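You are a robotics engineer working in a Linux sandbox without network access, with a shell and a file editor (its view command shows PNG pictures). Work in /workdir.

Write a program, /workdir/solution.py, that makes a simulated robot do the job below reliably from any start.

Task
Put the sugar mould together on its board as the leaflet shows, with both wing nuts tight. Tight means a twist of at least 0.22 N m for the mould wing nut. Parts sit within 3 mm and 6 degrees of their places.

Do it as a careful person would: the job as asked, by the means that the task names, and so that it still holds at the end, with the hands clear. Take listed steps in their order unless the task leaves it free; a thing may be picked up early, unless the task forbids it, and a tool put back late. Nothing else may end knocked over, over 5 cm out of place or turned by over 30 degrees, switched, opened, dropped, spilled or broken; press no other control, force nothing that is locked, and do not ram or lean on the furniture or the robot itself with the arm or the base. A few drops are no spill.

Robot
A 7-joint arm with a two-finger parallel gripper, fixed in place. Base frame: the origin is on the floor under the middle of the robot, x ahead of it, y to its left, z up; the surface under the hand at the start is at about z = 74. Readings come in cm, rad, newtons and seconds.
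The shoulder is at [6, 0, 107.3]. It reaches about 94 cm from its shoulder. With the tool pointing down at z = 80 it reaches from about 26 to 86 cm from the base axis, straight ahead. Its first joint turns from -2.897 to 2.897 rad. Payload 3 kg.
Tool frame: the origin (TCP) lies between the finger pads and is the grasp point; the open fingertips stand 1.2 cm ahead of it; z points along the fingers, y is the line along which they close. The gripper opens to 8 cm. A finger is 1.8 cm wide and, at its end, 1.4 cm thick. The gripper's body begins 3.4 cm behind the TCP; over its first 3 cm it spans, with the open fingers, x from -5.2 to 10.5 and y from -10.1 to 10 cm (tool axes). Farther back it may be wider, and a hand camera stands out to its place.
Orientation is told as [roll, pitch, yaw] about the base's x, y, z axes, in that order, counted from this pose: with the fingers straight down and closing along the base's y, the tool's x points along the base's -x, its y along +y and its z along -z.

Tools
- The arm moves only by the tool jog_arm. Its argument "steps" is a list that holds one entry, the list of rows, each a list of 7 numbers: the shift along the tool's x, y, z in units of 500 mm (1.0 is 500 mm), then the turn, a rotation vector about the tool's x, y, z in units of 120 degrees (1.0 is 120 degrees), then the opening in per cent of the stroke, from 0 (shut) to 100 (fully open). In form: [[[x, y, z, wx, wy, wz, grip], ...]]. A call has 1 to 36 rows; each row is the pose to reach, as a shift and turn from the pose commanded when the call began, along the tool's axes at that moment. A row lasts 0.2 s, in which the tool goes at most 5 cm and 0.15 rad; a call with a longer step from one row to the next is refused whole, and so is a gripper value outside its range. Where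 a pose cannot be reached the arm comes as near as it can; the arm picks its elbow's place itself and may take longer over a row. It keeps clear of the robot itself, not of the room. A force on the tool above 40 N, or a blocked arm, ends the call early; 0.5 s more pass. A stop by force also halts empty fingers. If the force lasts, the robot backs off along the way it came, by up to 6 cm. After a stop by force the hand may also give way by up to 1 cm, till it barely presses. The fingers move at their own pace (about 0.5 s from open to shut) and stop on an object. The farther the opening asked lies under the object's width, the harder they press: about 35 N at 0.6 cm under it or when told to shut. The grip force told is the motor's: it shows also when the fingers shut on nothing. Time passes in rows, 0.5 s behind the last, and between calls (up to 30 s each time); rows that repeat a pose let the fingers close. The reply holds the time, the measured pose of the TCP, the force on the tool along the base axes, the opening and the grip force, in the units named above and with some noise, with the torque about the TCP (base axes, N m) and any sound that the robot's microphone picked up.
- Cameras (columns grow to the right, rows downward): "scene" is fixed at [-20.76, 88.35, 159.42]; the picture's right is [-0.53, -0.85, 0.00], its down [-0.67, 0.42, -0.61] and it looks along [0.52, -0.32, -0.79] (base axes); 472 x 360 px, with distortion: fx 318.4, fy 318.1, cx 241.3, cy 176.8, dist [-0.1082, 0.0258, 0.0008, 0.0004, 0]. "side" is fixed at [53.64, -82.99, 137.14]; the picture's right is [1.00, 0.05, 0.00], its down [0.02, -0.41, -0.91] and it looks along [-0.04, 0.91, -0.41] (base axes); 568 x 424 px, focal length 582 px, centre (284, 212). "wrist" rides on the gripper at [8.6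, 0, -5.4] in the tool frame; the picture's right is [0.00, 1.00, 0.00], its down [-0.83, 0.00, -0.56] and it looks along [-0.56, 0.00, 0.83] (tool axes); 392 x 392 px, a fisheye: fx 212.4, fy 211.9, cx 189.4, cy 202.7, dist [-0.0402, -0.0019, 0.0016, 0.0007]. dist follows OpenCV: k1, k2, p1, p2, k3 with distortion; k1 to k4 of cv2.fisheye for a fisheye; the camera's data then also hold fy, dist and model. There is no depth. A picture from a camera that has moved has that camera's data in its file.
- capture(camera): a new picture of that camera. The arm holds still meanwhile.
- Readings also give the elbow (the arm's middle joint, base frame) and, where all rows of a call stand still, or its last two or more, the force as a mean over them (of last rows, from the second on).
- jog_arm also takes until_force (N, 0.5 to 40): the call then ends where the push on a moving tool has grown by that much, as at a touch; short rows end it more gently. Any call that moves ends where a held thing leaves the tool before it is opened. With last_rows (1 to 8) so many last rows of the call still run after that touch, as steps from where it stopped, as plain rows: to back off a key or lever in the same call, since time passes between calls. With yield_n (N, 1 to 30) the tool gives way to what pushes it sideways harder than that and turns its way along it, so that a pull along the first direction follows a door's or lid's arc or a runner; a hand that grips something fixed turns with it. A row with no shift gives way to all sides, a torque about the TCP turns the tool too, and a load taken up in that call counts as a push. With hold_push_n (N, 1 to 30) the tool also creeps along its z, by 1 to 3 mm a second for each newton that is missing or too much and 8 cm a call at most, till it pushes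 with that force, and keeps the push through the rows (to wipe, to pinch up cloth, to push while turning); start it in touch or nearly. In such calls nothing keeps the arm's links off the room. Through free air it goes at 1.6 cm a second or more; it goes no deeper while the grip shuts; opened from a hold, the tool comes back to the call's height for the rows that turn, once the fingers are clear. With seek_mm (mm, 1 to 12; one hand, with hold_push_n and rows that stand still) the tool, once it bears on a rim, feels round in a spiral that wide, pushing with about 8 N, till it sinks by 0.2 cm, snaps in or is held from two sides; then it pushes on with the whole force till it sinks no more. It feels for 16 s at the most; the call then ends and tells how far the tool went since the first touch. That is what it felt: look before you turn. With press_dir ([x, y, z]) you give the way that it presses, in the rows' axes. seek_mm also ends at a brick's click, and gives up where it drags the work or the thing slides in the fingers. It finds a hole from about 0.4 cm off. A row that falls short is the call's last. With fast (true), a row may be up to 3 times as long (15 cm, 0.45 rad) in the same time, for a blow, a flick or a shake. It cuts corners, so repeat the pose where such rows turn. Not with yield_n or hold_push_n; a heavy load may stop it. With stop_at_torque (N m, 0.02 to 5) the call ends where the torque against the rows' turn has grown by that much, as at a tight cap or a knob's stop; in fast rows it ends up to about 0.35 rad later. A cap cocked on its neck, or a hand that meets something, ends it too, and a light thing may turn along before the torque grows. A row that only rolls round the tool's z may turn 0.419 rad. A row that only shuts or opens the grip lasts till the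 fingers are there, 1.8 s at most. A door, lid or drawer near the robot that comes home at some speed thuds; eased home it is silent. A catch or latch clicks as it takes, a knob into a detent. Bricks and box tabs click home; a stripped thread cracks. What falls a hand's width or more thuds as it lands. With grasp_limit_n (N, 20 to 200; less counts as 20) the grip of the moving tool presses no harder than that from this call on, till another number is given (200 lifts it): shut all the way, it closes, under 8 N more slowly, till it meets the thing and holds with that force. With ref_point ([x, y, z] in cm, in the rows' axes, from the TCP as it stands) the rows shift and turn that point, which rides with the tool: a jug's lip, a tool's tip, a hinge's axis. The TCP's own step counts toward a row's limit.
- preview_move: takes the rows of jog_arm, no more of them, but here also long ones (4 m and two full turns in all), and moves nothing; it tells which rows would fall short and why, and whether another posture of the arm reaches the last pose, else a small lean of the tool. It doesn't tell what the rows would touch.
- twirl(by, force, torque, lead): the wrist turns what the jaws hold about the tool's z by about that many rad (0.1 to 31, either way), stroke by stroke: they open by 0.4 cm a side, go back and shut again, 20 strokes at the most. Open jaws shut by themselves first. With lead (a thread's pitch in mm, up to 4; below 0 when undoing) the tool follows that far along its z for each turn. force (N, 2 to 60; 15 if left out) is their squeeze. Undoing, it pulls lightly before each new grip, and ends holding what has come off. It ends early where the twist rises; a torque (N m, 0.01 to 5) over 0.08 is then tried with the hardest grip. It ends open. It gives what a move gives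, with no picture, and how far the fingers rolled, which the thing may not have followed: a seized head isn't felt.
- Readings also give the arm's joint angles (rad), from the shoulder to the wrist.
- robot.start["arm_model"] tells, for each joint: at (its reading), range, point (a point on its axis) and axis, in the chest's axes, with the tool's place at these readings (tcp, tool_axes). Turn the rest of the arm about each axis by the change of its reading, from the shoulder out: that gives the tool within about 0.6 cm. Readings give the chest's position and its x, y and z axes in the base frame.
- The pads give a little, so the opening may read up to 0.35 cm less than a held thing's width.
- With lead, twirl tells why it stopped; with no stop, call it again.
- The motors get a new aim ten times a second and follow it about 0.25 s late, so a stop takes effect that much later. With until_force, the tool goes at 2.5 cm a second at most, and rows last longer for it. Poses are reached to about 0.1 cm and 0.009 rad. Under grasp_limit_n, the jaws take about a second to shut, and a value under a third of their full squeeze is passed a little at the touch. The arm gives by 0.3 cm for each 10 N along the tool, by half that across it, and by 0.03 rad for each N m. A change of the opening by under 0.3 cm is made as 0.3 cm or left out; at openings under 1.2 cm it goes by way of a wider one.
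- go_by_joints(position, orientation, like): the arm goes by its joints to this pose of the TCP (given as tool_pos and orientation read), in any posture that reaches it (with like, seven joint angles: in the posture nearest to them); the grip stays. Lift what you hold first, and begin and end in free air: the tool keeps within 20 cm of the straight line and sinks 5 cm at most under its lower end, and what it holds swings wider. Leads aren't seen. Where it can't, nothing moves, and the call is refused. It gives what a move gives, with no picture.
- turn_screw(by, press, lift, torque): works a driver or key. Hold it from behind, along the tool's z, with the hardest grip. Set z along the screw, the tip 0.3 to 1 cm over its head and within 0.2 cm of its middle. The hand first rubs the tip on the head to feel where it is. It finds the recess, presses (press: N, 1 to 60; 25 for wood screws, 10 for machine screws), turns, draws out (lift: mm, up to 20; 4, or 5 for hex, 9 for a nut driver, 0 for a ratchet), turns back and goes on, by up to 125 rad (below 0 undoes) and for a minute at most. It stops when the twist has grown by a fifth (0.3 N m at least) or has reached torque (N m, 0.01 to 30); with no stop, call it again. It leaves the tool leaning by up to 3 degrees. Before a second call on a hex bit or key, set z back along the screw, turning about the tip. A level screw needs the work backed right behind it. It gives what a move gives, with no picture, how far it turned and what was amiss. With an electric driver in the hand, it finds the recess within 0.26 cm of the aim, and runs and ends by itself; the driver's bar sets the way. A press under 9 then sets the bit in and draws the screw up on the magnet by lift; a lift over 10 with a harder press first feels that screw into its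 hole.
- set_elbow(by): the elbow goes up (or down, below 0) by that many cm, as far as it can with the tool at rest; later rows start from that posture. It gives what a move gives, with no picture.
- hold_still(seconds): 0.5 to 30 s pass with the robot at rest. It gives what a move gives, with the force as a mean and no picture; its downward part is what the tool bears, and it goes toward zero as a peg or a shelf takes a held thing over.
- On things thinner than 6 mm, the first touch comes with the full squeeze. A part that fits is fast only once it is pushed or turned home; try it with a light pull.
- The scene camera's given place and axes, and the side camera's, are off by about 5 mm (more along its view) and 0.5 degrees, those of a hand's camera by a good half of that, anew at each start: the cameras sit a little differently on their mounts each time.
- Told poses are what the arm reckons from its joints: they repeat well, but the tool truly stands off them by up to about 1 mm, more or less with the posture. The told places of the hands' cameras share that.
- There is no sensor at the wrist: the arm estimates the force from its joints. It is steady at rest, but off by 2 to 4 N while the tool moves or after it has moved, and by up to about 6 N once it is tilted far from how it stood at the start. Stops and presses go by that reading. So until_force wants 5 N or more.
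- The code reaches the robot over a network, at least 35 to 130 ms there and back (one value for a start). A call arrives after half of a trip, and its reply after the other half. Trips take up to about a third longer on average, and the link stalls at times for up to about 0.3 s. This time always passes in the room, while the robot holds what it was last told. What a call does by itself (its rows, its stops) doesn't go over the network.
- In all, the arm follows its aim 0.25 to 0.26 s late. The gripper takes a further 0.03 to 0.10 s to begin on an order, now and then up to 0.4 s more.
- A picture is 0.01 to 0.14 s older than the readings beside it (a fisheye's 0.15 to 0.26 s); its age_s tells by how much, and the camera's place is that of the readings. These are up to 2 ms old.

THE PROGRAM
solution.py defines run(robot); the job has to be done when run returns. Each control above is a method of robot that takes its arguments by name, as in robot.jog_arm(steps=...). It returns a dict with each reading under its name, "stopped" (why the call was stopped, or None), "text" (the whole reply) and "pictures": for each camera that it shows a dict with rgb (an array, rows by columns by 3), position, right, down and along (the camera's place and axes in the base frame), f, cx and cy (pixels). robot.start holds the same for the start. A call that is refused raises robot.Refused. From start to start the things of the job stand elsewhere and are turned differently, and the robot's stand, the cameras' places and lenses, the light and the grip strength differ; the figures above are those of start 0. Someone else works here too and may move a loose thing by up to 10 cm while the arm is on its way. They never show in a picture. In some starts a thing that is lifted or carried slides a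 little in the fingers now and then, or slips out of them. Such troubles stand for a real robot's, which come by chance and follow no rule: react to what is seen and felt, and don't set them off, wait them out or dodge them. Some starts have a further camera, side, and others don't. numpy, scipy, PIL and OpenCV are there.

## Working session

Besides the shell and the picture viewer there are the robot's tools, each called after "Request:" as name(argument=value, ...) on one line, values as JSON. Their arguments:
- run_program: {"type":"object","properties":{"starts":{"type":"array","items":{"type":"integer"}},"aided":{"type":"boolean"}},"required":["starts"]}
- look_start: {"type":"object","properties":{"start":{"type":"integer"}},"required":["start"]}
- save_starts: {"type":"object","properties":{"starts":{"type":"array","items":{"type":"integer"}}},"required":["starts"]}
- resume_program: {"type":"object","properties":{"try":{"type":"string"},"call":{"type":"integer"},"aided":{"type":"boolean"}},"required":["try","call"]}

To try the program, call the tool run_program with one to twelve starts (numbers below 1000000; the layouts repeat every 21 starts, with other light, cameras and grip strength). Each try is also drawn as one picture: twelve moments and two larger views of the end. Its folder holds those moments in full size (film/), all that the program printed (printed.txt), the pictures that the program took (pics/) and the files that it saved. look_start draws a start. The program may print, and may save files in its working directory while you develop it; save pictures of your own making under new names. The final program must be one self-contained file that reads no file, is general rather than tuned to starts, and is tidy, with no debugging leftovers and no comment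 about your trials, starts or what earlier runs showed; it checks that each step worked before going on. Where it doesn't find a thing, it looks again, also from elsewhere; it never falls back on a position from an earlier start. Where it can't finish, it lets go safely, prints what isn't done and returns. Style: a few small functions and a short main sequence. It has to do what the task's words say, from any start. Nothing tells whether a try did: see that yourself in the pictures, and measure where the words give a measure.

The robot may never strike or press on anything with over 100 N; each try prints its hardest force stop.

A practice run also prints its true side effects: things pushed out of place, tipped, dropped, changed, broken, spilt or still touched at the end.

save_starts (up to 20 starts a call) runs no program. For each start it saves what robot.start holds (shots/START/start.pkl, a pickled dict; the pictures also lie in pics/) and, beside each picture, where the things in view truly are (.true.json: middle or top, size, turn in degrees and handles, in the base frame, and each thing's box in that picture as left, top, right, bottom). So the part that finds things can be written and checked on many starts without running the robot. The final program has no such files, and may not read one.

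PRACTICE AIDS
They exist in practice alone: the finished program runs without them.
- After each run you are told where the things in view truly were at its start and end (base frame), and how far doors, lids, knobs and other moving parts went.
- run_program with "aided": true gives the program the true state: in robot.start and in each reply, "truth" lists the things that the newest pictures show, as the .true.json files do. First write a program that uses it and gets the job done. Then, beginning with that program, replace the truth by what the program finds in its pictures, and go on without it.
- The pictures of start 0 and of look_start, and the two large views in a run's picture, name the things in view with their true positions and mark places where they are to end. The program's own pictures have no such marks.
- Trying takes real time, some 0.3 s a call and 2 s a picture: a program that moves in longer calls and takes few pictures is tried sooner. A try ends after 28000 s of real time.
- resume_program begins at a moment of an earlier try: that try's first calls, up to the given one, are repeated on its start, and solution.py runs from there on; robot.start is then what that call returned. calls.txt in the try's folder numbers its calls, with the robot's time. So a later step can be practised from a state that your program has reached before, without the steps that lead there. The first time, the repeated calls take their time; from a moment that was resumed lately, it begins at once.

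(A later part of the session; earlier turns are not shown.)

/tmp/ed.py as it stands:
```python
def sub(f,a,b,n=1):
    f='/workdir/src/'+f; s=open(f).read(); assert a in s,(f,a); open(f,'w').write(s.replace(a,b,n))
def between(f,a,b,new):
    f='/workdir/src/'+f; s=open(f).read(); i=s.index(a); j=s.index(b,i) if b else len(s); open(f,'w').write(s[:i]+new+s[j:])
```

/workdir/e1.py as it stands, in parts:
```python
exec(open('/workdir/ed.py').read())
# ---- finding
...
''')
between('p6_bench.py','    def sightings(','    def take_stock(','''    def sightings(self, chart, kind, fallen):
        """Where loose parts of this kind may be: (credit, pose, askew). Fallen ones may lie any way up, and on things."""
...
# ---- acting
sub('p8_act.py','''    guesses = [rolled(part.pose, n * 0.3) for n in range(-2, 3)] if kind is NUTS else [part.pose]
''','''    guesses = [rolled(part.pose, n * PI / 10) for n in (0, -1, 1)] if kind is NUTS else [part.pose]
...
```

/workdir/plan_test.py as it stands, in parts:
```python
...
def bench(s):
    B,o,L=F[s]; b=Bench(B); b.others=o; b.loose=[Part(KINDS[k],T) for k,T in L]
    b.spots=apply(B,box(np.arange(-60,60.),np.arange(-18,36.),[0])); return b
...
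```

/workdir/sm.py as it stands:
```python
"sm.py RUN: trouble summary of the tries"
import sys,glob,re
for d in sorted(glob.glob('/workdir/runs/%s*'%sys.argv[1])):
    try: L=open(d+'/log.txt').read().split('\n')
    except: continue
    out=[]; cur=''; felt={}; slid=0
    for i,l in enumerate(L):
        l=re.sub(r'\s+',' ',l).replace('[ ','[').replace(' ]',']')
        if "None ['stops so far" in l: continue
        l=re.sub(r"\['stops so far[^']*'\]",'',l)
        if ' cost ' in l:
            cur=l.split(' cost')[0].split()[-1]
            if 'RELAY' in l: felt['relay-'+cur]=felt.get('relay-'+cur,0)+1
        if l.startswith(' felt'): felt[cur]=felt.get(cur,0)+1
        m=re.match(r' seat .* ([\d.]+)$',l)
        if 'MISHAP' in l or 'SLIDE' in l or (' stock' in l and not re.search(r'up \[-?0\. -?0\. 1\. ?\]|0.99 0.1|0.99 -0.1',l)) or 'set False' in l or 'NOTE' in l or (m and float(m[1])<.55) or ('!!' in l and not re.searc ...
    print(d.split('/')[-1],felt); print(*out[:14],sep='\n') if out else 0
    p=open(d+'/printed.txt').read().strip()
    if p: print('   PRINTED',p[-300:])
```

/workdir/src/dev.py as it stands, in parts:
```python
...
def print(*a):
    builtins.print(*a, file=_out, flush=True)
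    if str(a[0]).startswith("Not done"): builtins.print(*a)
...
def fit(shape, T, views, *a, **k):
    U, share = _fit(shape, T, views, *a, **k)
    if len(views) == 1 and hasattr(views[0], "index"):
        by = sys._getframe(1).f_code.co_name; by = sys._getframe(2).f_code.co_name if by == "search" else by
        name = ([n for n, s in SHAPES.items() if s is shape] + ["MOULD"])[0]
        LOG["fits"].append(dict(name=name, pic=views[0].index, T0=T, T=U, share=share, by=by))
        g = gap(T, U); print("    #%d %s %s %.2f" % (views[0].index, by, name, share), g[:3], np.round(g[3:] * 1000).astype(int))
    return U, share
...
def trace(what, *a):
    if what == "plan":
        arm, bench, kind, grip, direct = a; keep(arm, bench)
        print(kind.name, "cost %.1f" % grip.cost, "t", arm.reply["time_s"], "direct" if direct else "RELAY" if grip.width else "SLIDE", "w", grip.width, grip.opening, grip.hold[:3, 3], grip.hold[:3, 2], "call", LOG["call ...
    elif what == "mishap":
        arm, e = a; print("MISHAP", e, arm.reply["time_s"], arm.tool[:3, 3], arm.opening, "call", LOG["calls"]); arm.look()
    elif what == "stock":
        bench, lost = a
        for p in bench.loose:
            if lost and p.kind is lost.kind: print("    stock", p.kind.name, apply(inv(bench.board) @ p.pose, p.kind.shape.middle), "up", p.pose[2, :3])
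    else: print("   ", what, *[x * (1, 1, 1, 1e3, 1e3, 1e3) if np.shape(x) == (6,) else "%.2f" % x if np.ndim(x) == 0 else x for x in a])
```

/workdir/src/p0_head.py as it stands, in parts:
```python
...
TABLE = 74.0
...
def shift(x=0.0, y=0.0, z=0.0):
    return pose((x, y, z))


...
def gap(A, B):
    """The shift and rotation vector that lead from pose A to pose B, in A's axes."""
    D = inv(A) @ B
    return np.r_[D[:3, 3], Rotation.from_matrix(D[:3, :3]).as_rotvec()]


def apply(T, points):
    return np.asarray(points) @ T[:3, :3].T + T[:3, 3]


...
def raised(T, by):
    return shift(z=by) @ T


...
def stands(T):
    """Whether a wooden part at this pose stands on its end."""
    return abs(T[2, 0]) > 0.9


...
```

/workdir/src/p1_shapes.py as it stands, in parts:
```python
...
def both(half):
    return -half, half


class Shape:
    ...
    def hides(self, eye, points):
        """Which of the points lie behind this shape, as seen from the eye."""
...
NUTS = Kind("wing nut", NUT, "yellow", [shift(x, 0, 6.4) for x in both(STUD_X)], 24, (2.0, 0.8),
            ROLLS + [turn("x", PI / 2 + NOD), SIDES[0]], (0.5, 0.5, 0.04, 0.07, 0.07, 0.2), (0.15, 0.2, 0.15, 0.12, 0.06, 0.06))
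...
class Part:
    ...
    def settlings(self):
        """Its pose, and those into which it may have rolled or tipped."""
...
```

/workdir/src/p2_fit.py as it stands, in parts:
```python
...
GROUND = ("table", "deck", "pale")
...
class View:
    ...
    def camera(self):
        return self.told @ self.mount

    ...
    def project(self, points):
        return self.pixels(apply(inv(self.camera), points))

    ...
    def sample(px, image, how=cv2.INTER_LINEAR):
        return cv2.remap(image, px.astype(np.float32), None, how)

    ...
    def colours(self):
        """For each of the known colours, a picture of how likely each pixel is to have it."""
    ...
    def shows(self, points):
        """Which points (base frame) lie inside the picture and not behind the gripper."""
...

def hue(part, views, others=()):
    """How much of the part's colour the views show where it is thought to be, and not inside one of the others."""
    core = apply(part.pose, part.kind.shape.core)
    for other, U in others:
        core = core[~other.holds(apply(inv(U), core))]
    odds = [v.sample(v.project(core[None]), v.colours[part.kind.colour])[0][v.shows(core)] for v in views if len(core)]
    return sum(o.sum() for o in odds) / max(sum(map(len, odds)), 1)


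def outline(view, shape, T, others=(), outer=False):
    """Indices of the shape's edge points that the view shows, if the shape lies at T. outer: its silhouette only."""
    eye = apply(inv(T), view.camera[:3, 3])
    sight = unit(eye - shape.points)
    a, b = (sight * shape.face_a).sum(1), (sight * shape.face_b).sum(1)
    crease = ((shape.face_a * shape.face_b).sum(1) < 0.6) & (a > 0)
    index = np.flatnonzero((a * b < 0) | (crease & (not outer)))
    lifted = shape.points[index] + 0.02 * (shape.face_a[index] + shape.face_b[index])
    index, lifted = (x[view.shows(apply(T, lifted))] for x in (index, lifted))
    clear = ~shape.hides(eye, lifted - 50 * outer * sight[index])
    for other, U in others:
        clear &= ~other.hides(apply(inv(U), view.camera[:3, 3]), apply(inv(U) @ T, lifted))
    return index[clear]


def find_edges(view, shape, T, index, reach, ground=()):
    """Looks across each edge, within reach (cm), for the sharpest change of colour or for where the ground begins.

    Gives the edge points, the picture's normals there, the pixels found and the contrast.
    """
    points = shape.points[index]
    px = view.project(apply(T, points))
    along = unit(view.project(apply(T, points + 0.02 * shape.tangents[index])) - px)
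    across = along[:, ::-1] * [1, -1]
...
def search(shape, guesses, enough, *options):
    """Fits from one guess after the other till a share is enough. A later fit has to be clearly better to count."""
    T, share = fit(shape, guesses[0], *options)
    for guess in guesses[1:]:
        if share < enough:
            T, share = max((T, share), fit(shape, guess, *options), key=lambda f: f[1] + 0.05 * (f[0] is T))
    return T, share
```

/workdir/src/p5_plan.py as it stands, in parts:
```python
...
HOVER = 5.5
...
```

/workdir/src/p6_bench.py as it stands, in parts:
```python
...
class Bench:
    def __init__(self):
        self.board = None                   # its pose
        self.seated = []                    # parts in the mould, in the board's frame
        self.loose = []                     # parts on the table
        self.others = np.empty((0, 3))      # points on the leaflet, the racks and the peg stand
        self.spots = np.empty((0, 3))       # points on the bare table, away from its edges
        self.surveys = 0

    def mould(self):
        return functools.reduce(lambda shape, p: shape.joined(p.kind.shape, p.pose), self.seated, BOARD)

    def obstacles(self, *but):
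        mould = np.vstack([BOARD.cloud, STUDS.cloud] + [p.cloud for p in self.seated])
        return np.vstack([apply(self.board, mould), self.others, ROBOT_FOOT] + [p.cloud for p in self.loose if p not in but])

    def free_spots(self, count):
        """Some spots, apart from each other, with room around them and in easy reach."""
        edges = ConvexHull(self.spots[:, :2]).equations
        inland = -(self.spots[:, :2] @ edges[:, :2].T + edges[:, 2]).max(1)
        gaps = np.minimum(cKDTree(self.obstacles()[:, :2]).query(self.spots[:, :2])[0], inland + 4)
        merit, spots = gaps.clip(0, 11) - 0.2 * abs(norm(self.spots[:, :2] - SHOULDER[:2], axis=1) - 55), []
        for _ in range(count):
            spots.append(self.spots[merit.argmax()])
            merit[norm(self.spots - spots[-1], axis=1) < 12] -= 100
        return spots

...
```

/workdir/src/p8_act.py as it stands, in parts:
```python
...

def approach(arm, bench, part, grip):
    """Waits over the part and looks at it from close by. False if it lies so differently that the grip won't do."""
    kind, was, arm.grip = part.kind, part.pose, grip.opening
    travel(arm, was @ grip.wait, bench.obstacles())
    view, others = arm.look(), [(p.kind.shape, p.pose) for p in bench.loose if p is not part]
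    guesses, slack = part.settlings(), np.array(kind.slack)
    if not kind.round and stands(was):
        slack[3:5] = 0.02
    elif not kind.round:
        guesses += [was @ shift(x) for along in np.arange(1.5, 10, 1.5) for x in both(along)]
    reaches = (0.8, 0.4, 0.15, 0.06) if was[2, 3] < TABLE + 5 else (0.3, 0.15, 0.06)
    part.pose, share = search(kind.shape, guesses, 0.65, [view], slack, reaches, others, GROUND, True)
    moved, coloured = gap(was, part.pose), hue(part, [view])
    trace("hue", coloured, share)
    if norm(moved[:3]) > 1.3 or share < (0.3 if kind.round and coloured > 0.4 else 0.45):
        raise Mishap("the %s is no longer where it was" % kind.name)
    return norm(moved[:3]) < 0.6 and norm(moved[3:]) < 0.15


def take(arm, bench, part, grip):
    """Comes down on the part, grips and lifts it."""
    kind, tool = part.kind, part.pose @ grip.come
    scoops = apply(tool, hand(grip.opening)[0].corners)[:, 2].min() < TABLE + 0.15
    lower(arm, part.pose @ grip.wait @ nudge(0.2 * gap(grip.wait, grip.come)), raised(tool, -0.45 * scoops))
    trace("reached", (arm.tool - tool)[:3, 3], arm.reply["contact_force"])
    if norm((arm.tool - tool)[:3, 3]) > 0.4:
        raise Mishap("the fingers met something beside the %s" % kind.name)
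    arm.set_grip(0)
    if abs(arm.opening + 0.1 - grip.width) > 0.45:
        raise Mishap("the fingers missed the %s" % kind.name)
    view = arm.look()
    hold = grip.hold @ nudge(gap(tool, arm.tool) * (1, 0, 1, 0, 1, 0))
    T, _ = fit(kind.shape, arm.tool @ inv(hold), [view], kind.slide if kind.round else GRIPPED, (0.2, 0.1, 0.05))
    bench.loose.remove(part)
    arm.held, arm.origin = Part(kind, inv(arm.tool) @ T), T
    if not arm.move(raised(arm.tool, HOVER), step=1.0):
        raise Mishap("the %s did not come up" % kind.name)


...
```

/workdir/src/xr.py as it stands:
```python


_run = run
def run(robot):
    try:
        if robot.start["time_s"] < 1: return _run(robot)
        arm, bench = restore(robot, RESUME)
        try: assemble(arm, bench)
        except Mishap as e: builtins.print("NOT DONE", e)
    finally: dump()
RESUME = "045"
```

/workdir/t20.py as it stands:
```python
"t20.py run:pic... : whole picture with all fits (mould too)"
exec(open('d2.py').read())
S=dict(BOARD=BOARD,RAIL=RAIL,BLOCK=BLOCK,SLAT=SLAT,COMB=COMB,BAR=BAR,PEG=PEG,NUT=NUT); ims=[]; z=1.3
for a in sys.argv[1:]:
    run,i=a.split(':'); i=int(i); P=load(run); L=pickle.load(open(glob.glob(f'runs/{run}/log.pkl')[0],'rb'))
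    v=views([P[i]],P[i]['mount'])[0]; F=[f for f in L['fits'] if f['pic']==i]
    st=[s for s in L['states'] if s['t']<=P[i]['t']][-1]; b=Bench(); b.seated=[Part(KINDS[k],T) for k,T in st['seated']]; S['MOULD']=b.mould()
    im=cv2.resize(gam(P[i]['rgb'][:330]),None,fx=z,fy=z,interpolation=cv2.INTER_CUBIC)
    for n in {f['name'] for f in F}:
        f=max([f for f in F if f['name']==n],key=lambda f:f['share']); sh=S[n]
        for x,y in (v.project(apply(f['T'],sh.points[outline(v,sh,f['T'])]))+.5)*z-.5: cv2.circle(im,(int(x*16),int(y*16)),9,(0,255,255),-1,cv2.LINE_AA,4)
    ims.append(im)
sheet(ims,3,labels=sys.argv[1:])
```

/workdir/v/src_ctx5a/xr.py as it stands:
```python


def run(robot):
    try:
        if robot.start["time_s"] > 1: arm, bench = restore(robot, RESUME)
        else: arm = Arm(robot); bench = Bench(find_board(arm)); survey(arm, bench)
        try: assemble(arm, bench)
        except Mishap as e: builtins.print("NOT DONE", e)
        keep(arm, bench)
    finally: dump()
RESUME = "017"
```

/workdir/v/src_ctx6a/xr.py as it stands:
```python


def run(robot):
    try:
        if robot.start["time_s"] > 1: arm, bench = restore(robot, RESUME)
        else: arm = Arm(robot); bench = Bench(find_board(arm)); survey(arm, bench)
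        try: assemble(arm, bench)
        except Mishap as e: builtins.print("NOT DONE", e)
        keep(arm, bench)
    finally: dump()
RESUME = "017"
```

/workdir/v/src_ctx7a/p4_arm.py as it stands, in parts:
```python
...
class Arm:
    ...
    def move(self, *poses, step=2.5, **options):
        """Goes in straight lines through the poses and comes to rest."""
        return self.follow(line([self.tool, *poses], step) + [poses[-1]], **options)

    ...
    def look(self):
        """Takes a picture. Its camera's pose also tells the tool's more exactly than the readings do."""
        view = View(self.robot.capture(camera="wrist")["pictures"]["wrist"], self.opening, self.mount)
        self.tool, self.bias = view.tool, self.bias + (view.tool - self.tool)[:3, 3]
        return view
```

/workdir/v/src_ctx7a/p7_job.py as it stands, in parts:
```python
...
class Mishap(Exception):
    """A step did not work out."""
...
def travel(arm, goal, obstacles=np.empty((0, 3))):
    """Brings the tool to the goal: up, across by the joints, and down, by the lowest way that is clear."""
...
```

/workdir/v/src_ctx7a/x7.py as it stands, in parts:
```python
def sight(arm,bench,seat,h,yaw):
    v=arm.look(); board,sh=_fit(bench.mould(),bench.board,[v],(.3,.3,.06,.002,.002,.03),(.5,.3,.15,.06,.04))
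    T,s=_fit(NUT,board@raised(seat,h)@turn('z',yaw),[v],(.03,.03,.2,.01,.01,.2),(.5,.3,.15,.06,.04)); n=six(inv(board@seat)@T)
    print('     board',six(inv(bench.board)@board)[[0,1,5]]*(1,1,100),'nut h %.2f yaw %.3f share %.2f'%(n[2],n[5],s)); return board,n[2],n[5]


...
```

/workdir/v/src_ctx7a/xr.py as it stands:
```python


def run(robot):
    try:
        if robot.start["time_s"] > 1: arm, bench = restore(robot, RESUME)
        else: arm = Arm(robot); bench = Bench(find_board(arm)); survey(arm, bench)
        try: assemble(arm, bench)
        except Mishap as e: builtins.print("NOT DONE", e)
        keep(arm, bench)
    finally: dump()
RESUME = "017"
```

```bash
cd /workdir; sed -n '15,40p' runs/046_start88/log.txt | cut -c1-150; grep -n "!!" runs/047_start87/log.txt | cut -c1-200 | head -5; python t20.py 046_start88:3 046_start88:4 046_start88:5
```

```text
wing nut cost 0.3 t 1355.8 direct w 4.1 5.6 [-0.05  0.44  1.44] [-0.16 -0.76 -0.62] call 28
    #4 approach NUT 0.69 [-0.08  0.04 -0.06] [ 47   4 -84]
    hue 0.81 0.69
    reached [-0.07  0.06  0.01] [-2.0, -1.6, 0.2]
    #5 take NUT 0.46 [-0.    0.03 -0.01] [-14 -24   8]
    !! t=1373.4 stopped in row 7: the held thing left the tool; the commanded pose is  [] [-1.8, -1.1, -0.8] 0.0
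MISHAP the wing nut did not come up 1373.4 [37.26 35.2  87.17] 0.0 call 37
    stock wing nut [10.23 -4.97  3.47] up [ 0.16  0.99 -0.04]
MISHAP no way was found to take the wing nut 1440.4 [-1.85 71.67 97.57] 8.0 call 93
    stock wing nut [10.1  -4.59  3.06] up [ 0.3   0.95 -0.03]
MISHAP no way was found to take the wing nut 1534.0 [ 1.93 72.31 97.65] 8.0 call 148
    stock wing nut [10.19 -4.68  3.4 ] up [-0.19  0.98 -0.05]
MISHAP no way was found to take the wing nut 1621.6 [-5.1  71.01 97.62] 8.0 call 203
    stock wing nut [10.17 -3.88  2.94] up [-0.32  0.95  0.01]
MISHAP no way was found to take the wing nut 1709.9 [-1.93 71.68 97.63] 8.0 call 258
    stock wing nut [10.13 -4.77  3.26] up [-0.29  0.96 -0.02]
MISHAP no way was found to take the wing nut 1799.8 [ 1.94 72.27 97.6 ] 8.0 call 313
    stock wing nut [10.21 -3.56  3.42] up [-0.03 -0.04  1.  ]
MISHAP no way was found to take the wing nut 1887.5 [-5.09 70.99 97.64] 8.0 call 368
    stock wing nut [10.1  -4.02  2.87] up [ 0.01  0.87 -0.5 ]
MISHAP no way was found to take the wing nut 1979.3 [-1.88 71.74 97.64] 8.0 call 423
```

View /workdir/runs/046_start88/film.png

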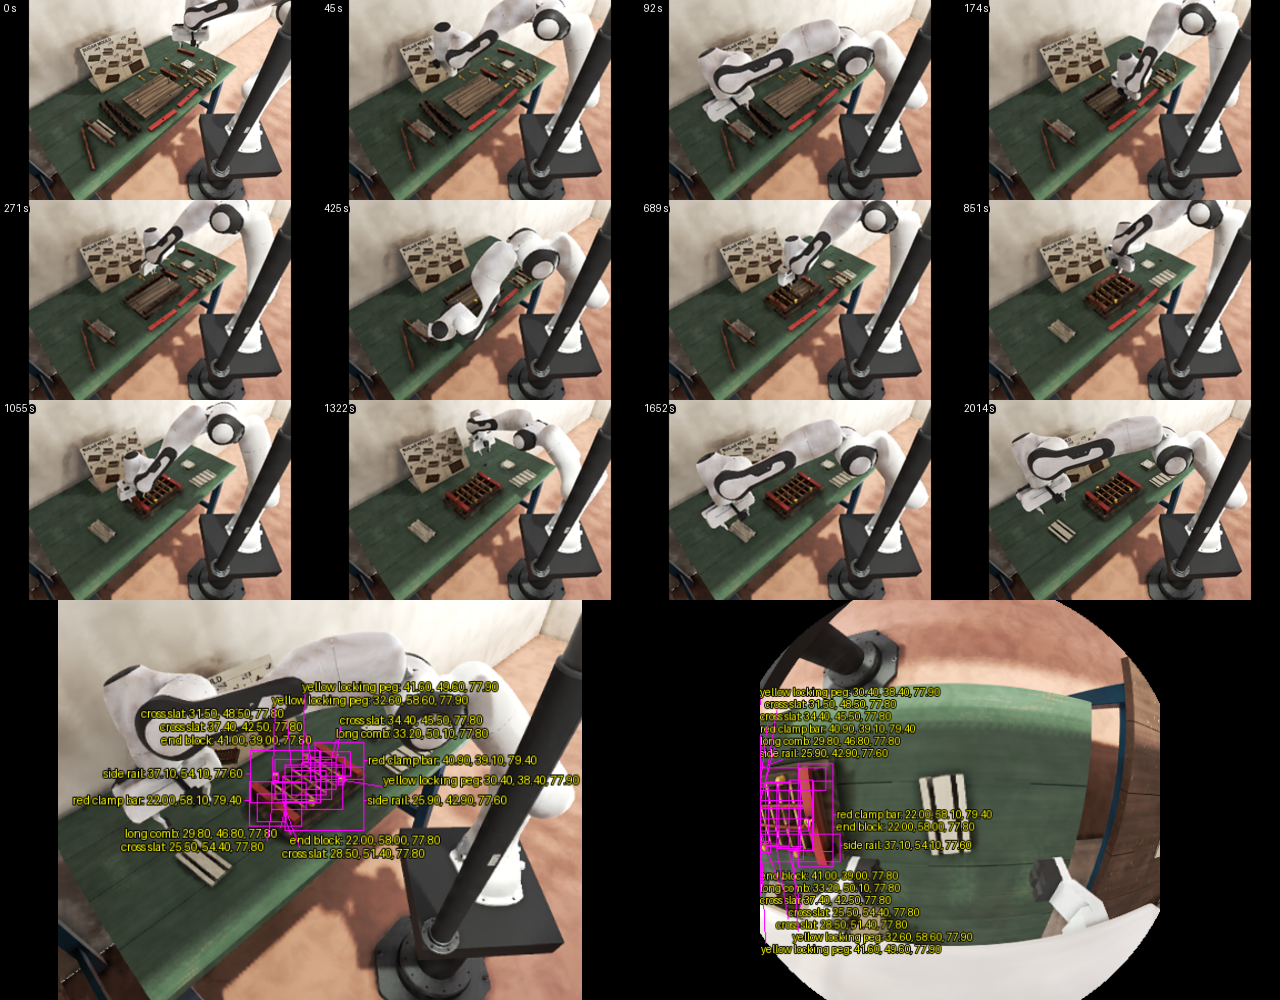

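```bash
cd /workdir; cat > /tmp/e.py <<'EOF'
exec(open('/workdir/ed.py').read())
between('p2_fit.py','def hue(','def outline','''def in_sight(view, points, others):
    """Which of the points the view shows, in front of the others: (shape, pose)."""
    clear = view.shows(points)
    for other, U in others:
        clear &= ~other.hides(apply(inv(U), view.camera[:3, 3]), apply(inv(U), points))
    return clear


def hue(part, views, others=()):
    """How much of the part's colour the views show where it is thought to be."""
    core = apply(part.pose, part.kind.shape.core)
    odds = [v.sample(v.project(core[None]), v.colours[part.kind.colour])[0][in_sight(v, core, others)] for v in views]
    return sum(map(np.sum, odds)) / max(sum(map(len, odds)), 1)


''')
between('p2_fit.py','''    index, lifted = (x[view.shows''','def find_edges','''    return index[in_sight(view, apply(T, lifted), others) & ~shape.hides(eye, lifted - 50 * outer * sight[index])]


''')
sub('p6_bench.py','''        self.surveys = 0
''','''        self.doubted = []                   # places at which a close look did not find a part
        self.surveys = 0
''')
sub('p6_bench.py','''    def free_spots(self''','''    def way_off(self, point):
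        """The shift that leads from this point past the nearer end of the board; none if it lies beside the board."""
        x, y, _ = apply(inv(self.board), point)
        return self.board[:3, 0] * np.sign(x) * (22 - abs(x)) * (abs(x) < 17 and abs(y) < 10.5)

    def free_spots(self''')
between('p8_act.py','def approach(','def take(','''def sight_closely(view, bench, part):
    """Where the view has a loose part, or None if it isn't about where it was."""
    kind, was = part.kind, part.pose
    others = [(p.kind.shape, p.pose) for p in bench.loose if p is not part] + [(bench.mould(), bench.board)]
    guesses, slack = part.settlings(), np.array(kind.slack)
    if not kind.round and stands(was):
        slack[3:5] = 0.02
    elif not kind.round:
        guesses += [was @ shift(x) for along in np.arange(1.5, 10, 1.5) for x in both(along)]
    reaches = (0.8, 0.4, 0.15, 0.06) if was[2, 3] < TABLE + 5 else (0.3, 0.15, 0.06)
    T, share = search(kind.shape, guesses, 0.65, [view], slack, reaches, others, GROUND, True)
    enough = 0.3 if kind.round and hue(Part(kind, T), [view], others) > 0.4 else 0.45
    return T if share > enough and norm(gap(was, T)[:3]) < 1.3 else None


def approach(arm, bench, part, grip):
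    """Waits over the part and looks at it from close by. False if it lies so differently that the grip won't do.

    A part that is not seen from there is trusted only once a new survey has found it in the same place.
    """
    was, arm.grip = part.pose, grip.opening
    travel(arm, was @ grip.wait, bench.obstacles())
    T = sight_closely(arm.look(), bench, part)
    if T is not None:
        part.pose = T
    elif all(norm(was[:3, 3] - place) > 0.7 for place in bench.doubted):
        bench.doubted.append(was[:3, 3])
        raise Mishap("the %s is no longer where it was" % part.kind.name)
    moved = gap(was, part.pose)
    return norm(moved[:3]) < 0.6 and norm(moved[3:]) < 0.15


''')
sub('p8_act.py','''    """Comes down on the part, grips and lifts it."""''','''    """Comes down on the part, grips and lifts it. A nut is kept away from the cells, where no finger could reach it."""''')
sub('p8_act.py','''    if not arm.move(raised(arm.tool, HOVER), step=1.0):
''','''    aside = shift(*bench.way_off(T[:3, 3]) * (kind is NUTS)) @ arm.tool
    if not arm.move(raised(arm.tool, 2), raised(aside, 2.5), raised(aside, HOVER), step=1.0):
''')
sub('dev.py','by = sys._getframe(2).f_code.co_name if by == "search" else by','by = sys._getframe(2).f_code.co_name.replace("sight_closely", "approach") if by == "search" else by')
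sub('dev.py','print(kind.name, "cost','print(kind.name, "cost')
EOF
python /tmp/e.py; sed -n '/^def outline/,/^def find_edges/p' src/p2_fit.py; sh mk.sh src/dev.py src/xr.py
```

```text
def outline(view, shape, T, others=(), outer=False):
    """Indices of the shape's edge points that the view shows, if the shape lies at T. outer: its silhouette only."""
    eye = apply(inv(T), view.camera[:3, 3])
    sight = unit(eye - shape.points)
    a, b = (sight * shape.face_a).sum(1), (sight * shape.face_b).sum(1)
    crease = ((shape.face_a * shape.face_b).sum(1) < 0.6) & (a > 0)
    index = np.flatnonzero((a * b < 0) | (crease & (not outer)))
    lifted = shape.points[index] + 0.02 * (shape.face_a[index] + shape.face_b[index])
    return index[in_sight(view, apply(T, lifted), others) & ~shape.hides(eye, lifted - 50 * outer * sight[index])]


def find_edges(view, shape, T, index, reach, ground=()):
```

Request:
resume_program(try="045_start87", call=847)

```text
start 87: the program ran to its end; ended at 3223 s after 1004 calls; force stops 1, the hardest at 40 N; side effects: none; picture: runs/048_start87/film.png
truly, at the start (base frame, cm): side rail middle [22.3, 63.7, 75.6], turned -137.0 degrees; end block middle [62.4, 35.6, 75.4], turned -39.0 degrees; long comb middle [5.0, 76.6, 75.8], turned 63.0 degrees; red clamp bar middle [15.1, 41.8, 75.0], turned 46.0 degrees; side rail middle [16.0, 69.7, 75.6], turned 47.0 degrees; end block middle [77.5, 34.5, 75.4], turned -137.0 degrees; long comb middle [8.6, 74.8, 75.8], turned 63.0 degrees; red clamp bar middle [29.0, 24.4, 75.0], turned 46.0 degrees; cross slat middle [65.5, -3.4, 75.4], turned -129.0 degrees; cross slat middle [49.3, 16.1, 75.8], turned -45.0 degrees; cross slat middle [61.6, 27.4, 75.4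], turned -43.0 degrees; cross slat middle [54.9, 10.4, 75.8], turned -45.0 degrees; cross slat middle [68.5, 8.2, 75.4], turned -137.0 degrees; yellow locking peg middle [72.5, 14.0, 74.7], turned 134.0 degrees; yellow locking peg middle [70.3, 28.4, 74.7], turned -155.0 degrees; yellow locking peg middle [50.0, 26.3, 74.7], turned -88.0 degrees
truly, at the end (base frame, cm): side rail middle [29.4, 38.9, 77.6], turned -44.0 degrees; end block middle [25.2, 53.9, 77.8], turned -44.0 degrees; long comb middle [33.2, 42.9, 77.8], turned -44.0 degrees; red clamp bar middle [25.2, 53.9, 79.4], turned 136.0 degrees; side rail middle [40.4, 50.2, 77.6], turned 136.0 degrees; end block middle [44.5, 35.2, 77.8], turned 136.0 degrees; long comb middle [36.5, 46.2, 77.8], turned -44.0 degrees; red clamp bar middle [44.4, 35.3, 79.4], turned -42.0 degrees; cross slat middle [34.9, 44.5, 77.8], turned 136.0 degrees; cross slat middle [40.9, 38.7, 77.8], turned -44.0 degrees; cross slat middle [28.8, 50.4, 77.8], turned 136.0 degrees; cross slat middle [37.9, 41.6, 77.8], turned -44.0 degrees; cross slat middle [31.8, 47.4, 77.8], turned -44.0 degrees; yellow locking peg middle [35.9, 54.6, 77.9], turned -8.0 degrees; yellow locking peg middle [44.9, 45.8, 77.9], turned -75.0 degrees; yellow locking peg middle [24.9, 43.3, 77.9], turned -72.0 degrees
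```

```bash
cd /workdir && ls && wc -l src/*.py && cat mk.sh && cat src/xr.py && python sm.py 048 | cut -c1-190 | head -40
```

```text
cal.pkl
d2.py
dv.py
e1.py
ed.py
find_test.py
found.pkl
mk.sh
pics
plan_test.py
runs
shots
show.py
sm.py
solution.py
src
start0
t1.py
t10.py
t11.py
t12.py
t13.py
t14.py
t15.py
t16.py
t17.py
t18.py
t19.py
t2.py
t20.py
t21.py
t22.py
t3.py
t4.py
t5.py
t6.py
t7.py
t8.py
t9.py
up.py
v
    38 src/arm0.py
    27 src/board0.py
    78 src/dev.py
    53 src/geo.py
   102 src/p0_head.py
   217 src/p1_shapes.py
   175 src/p2_fit.py
    73 src/p3_find.py
   111 src/p4_arm.py
   235 src/p5_plan.py
   122 src/p6_bench.py
   111 src/p7_job.py
   205 src/p8_act.py
   143 src/p9_main.py
    17 src/x1.py
    20 src/x2.py
     8 src/x3.py
    34 src/x4.py
    14 src/x5.py
    35 src/x6.py
    33 src/x7.py
    36 src/x8.py
    22 src/x9.py
    11 src/xr.py
    11 src/xs.py
  1931 total
#!/bin/sh
cat src/p[0-9]*.py "$@" > solution.py


_run = run
def run(robot):
    try:
        if robot.start["time_s"] < 1: return _run(robot)
        arm, bench = restore(robot, RESUME)
        try: assemble(arm, bench)
        except Mishap as e: builtins.print("NOT DONE", e)
    finally: dump()
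RESUME = "045"
048_start87 {'relay-peg': 2, 'relay-nut': 2, 'nut': 2}
   21 peg: locking peg cost 1.2 t 1511.8 SLIDE w 0 0 [0.45 2.2 1.16] [0.3 -0.95 -0.1] call 49
   23 peg: MISHAP the locking peg is no longer where it was 1549.4 [19.18 43.61 82.77] 0.0 call 54
   25 peg: locking peg cost 1.2 t 1613.1 SLIDE w 0 0 [0.45 2.2 1.16] [0.3 -0.95 -0.11] call 110
   30 peg: locking peg cost 1.2 t 1719.8 SLIDE w 0 0 [0.46 2.2 1.26] [0.3 -0.95 -0.11] call 172
   35 peg: locking peg cost 0.0 t 1828.1 SLIDE w 0 0 [-0.01 2. 1.23] [0. -0.99 -0.11] call 234
   37 peg:  !! t=1872.9 stopped in row 7: the force on the tool passed its limit at 40 N (the [] [1.3, -1.2, -0.8] 0.0
   237 nut: MISHAP the wing nut did not come up 2537.2 [83.76 20.14 79.13] 0.0 call 642
   238 nut:  stock wing nut [14.11 16.96 0.81] up [-0.14 0.99 -0.02]
   239 nut:  stock wing nut [52.57 15.2 1.1] up [0.01 0.01 1.]
```

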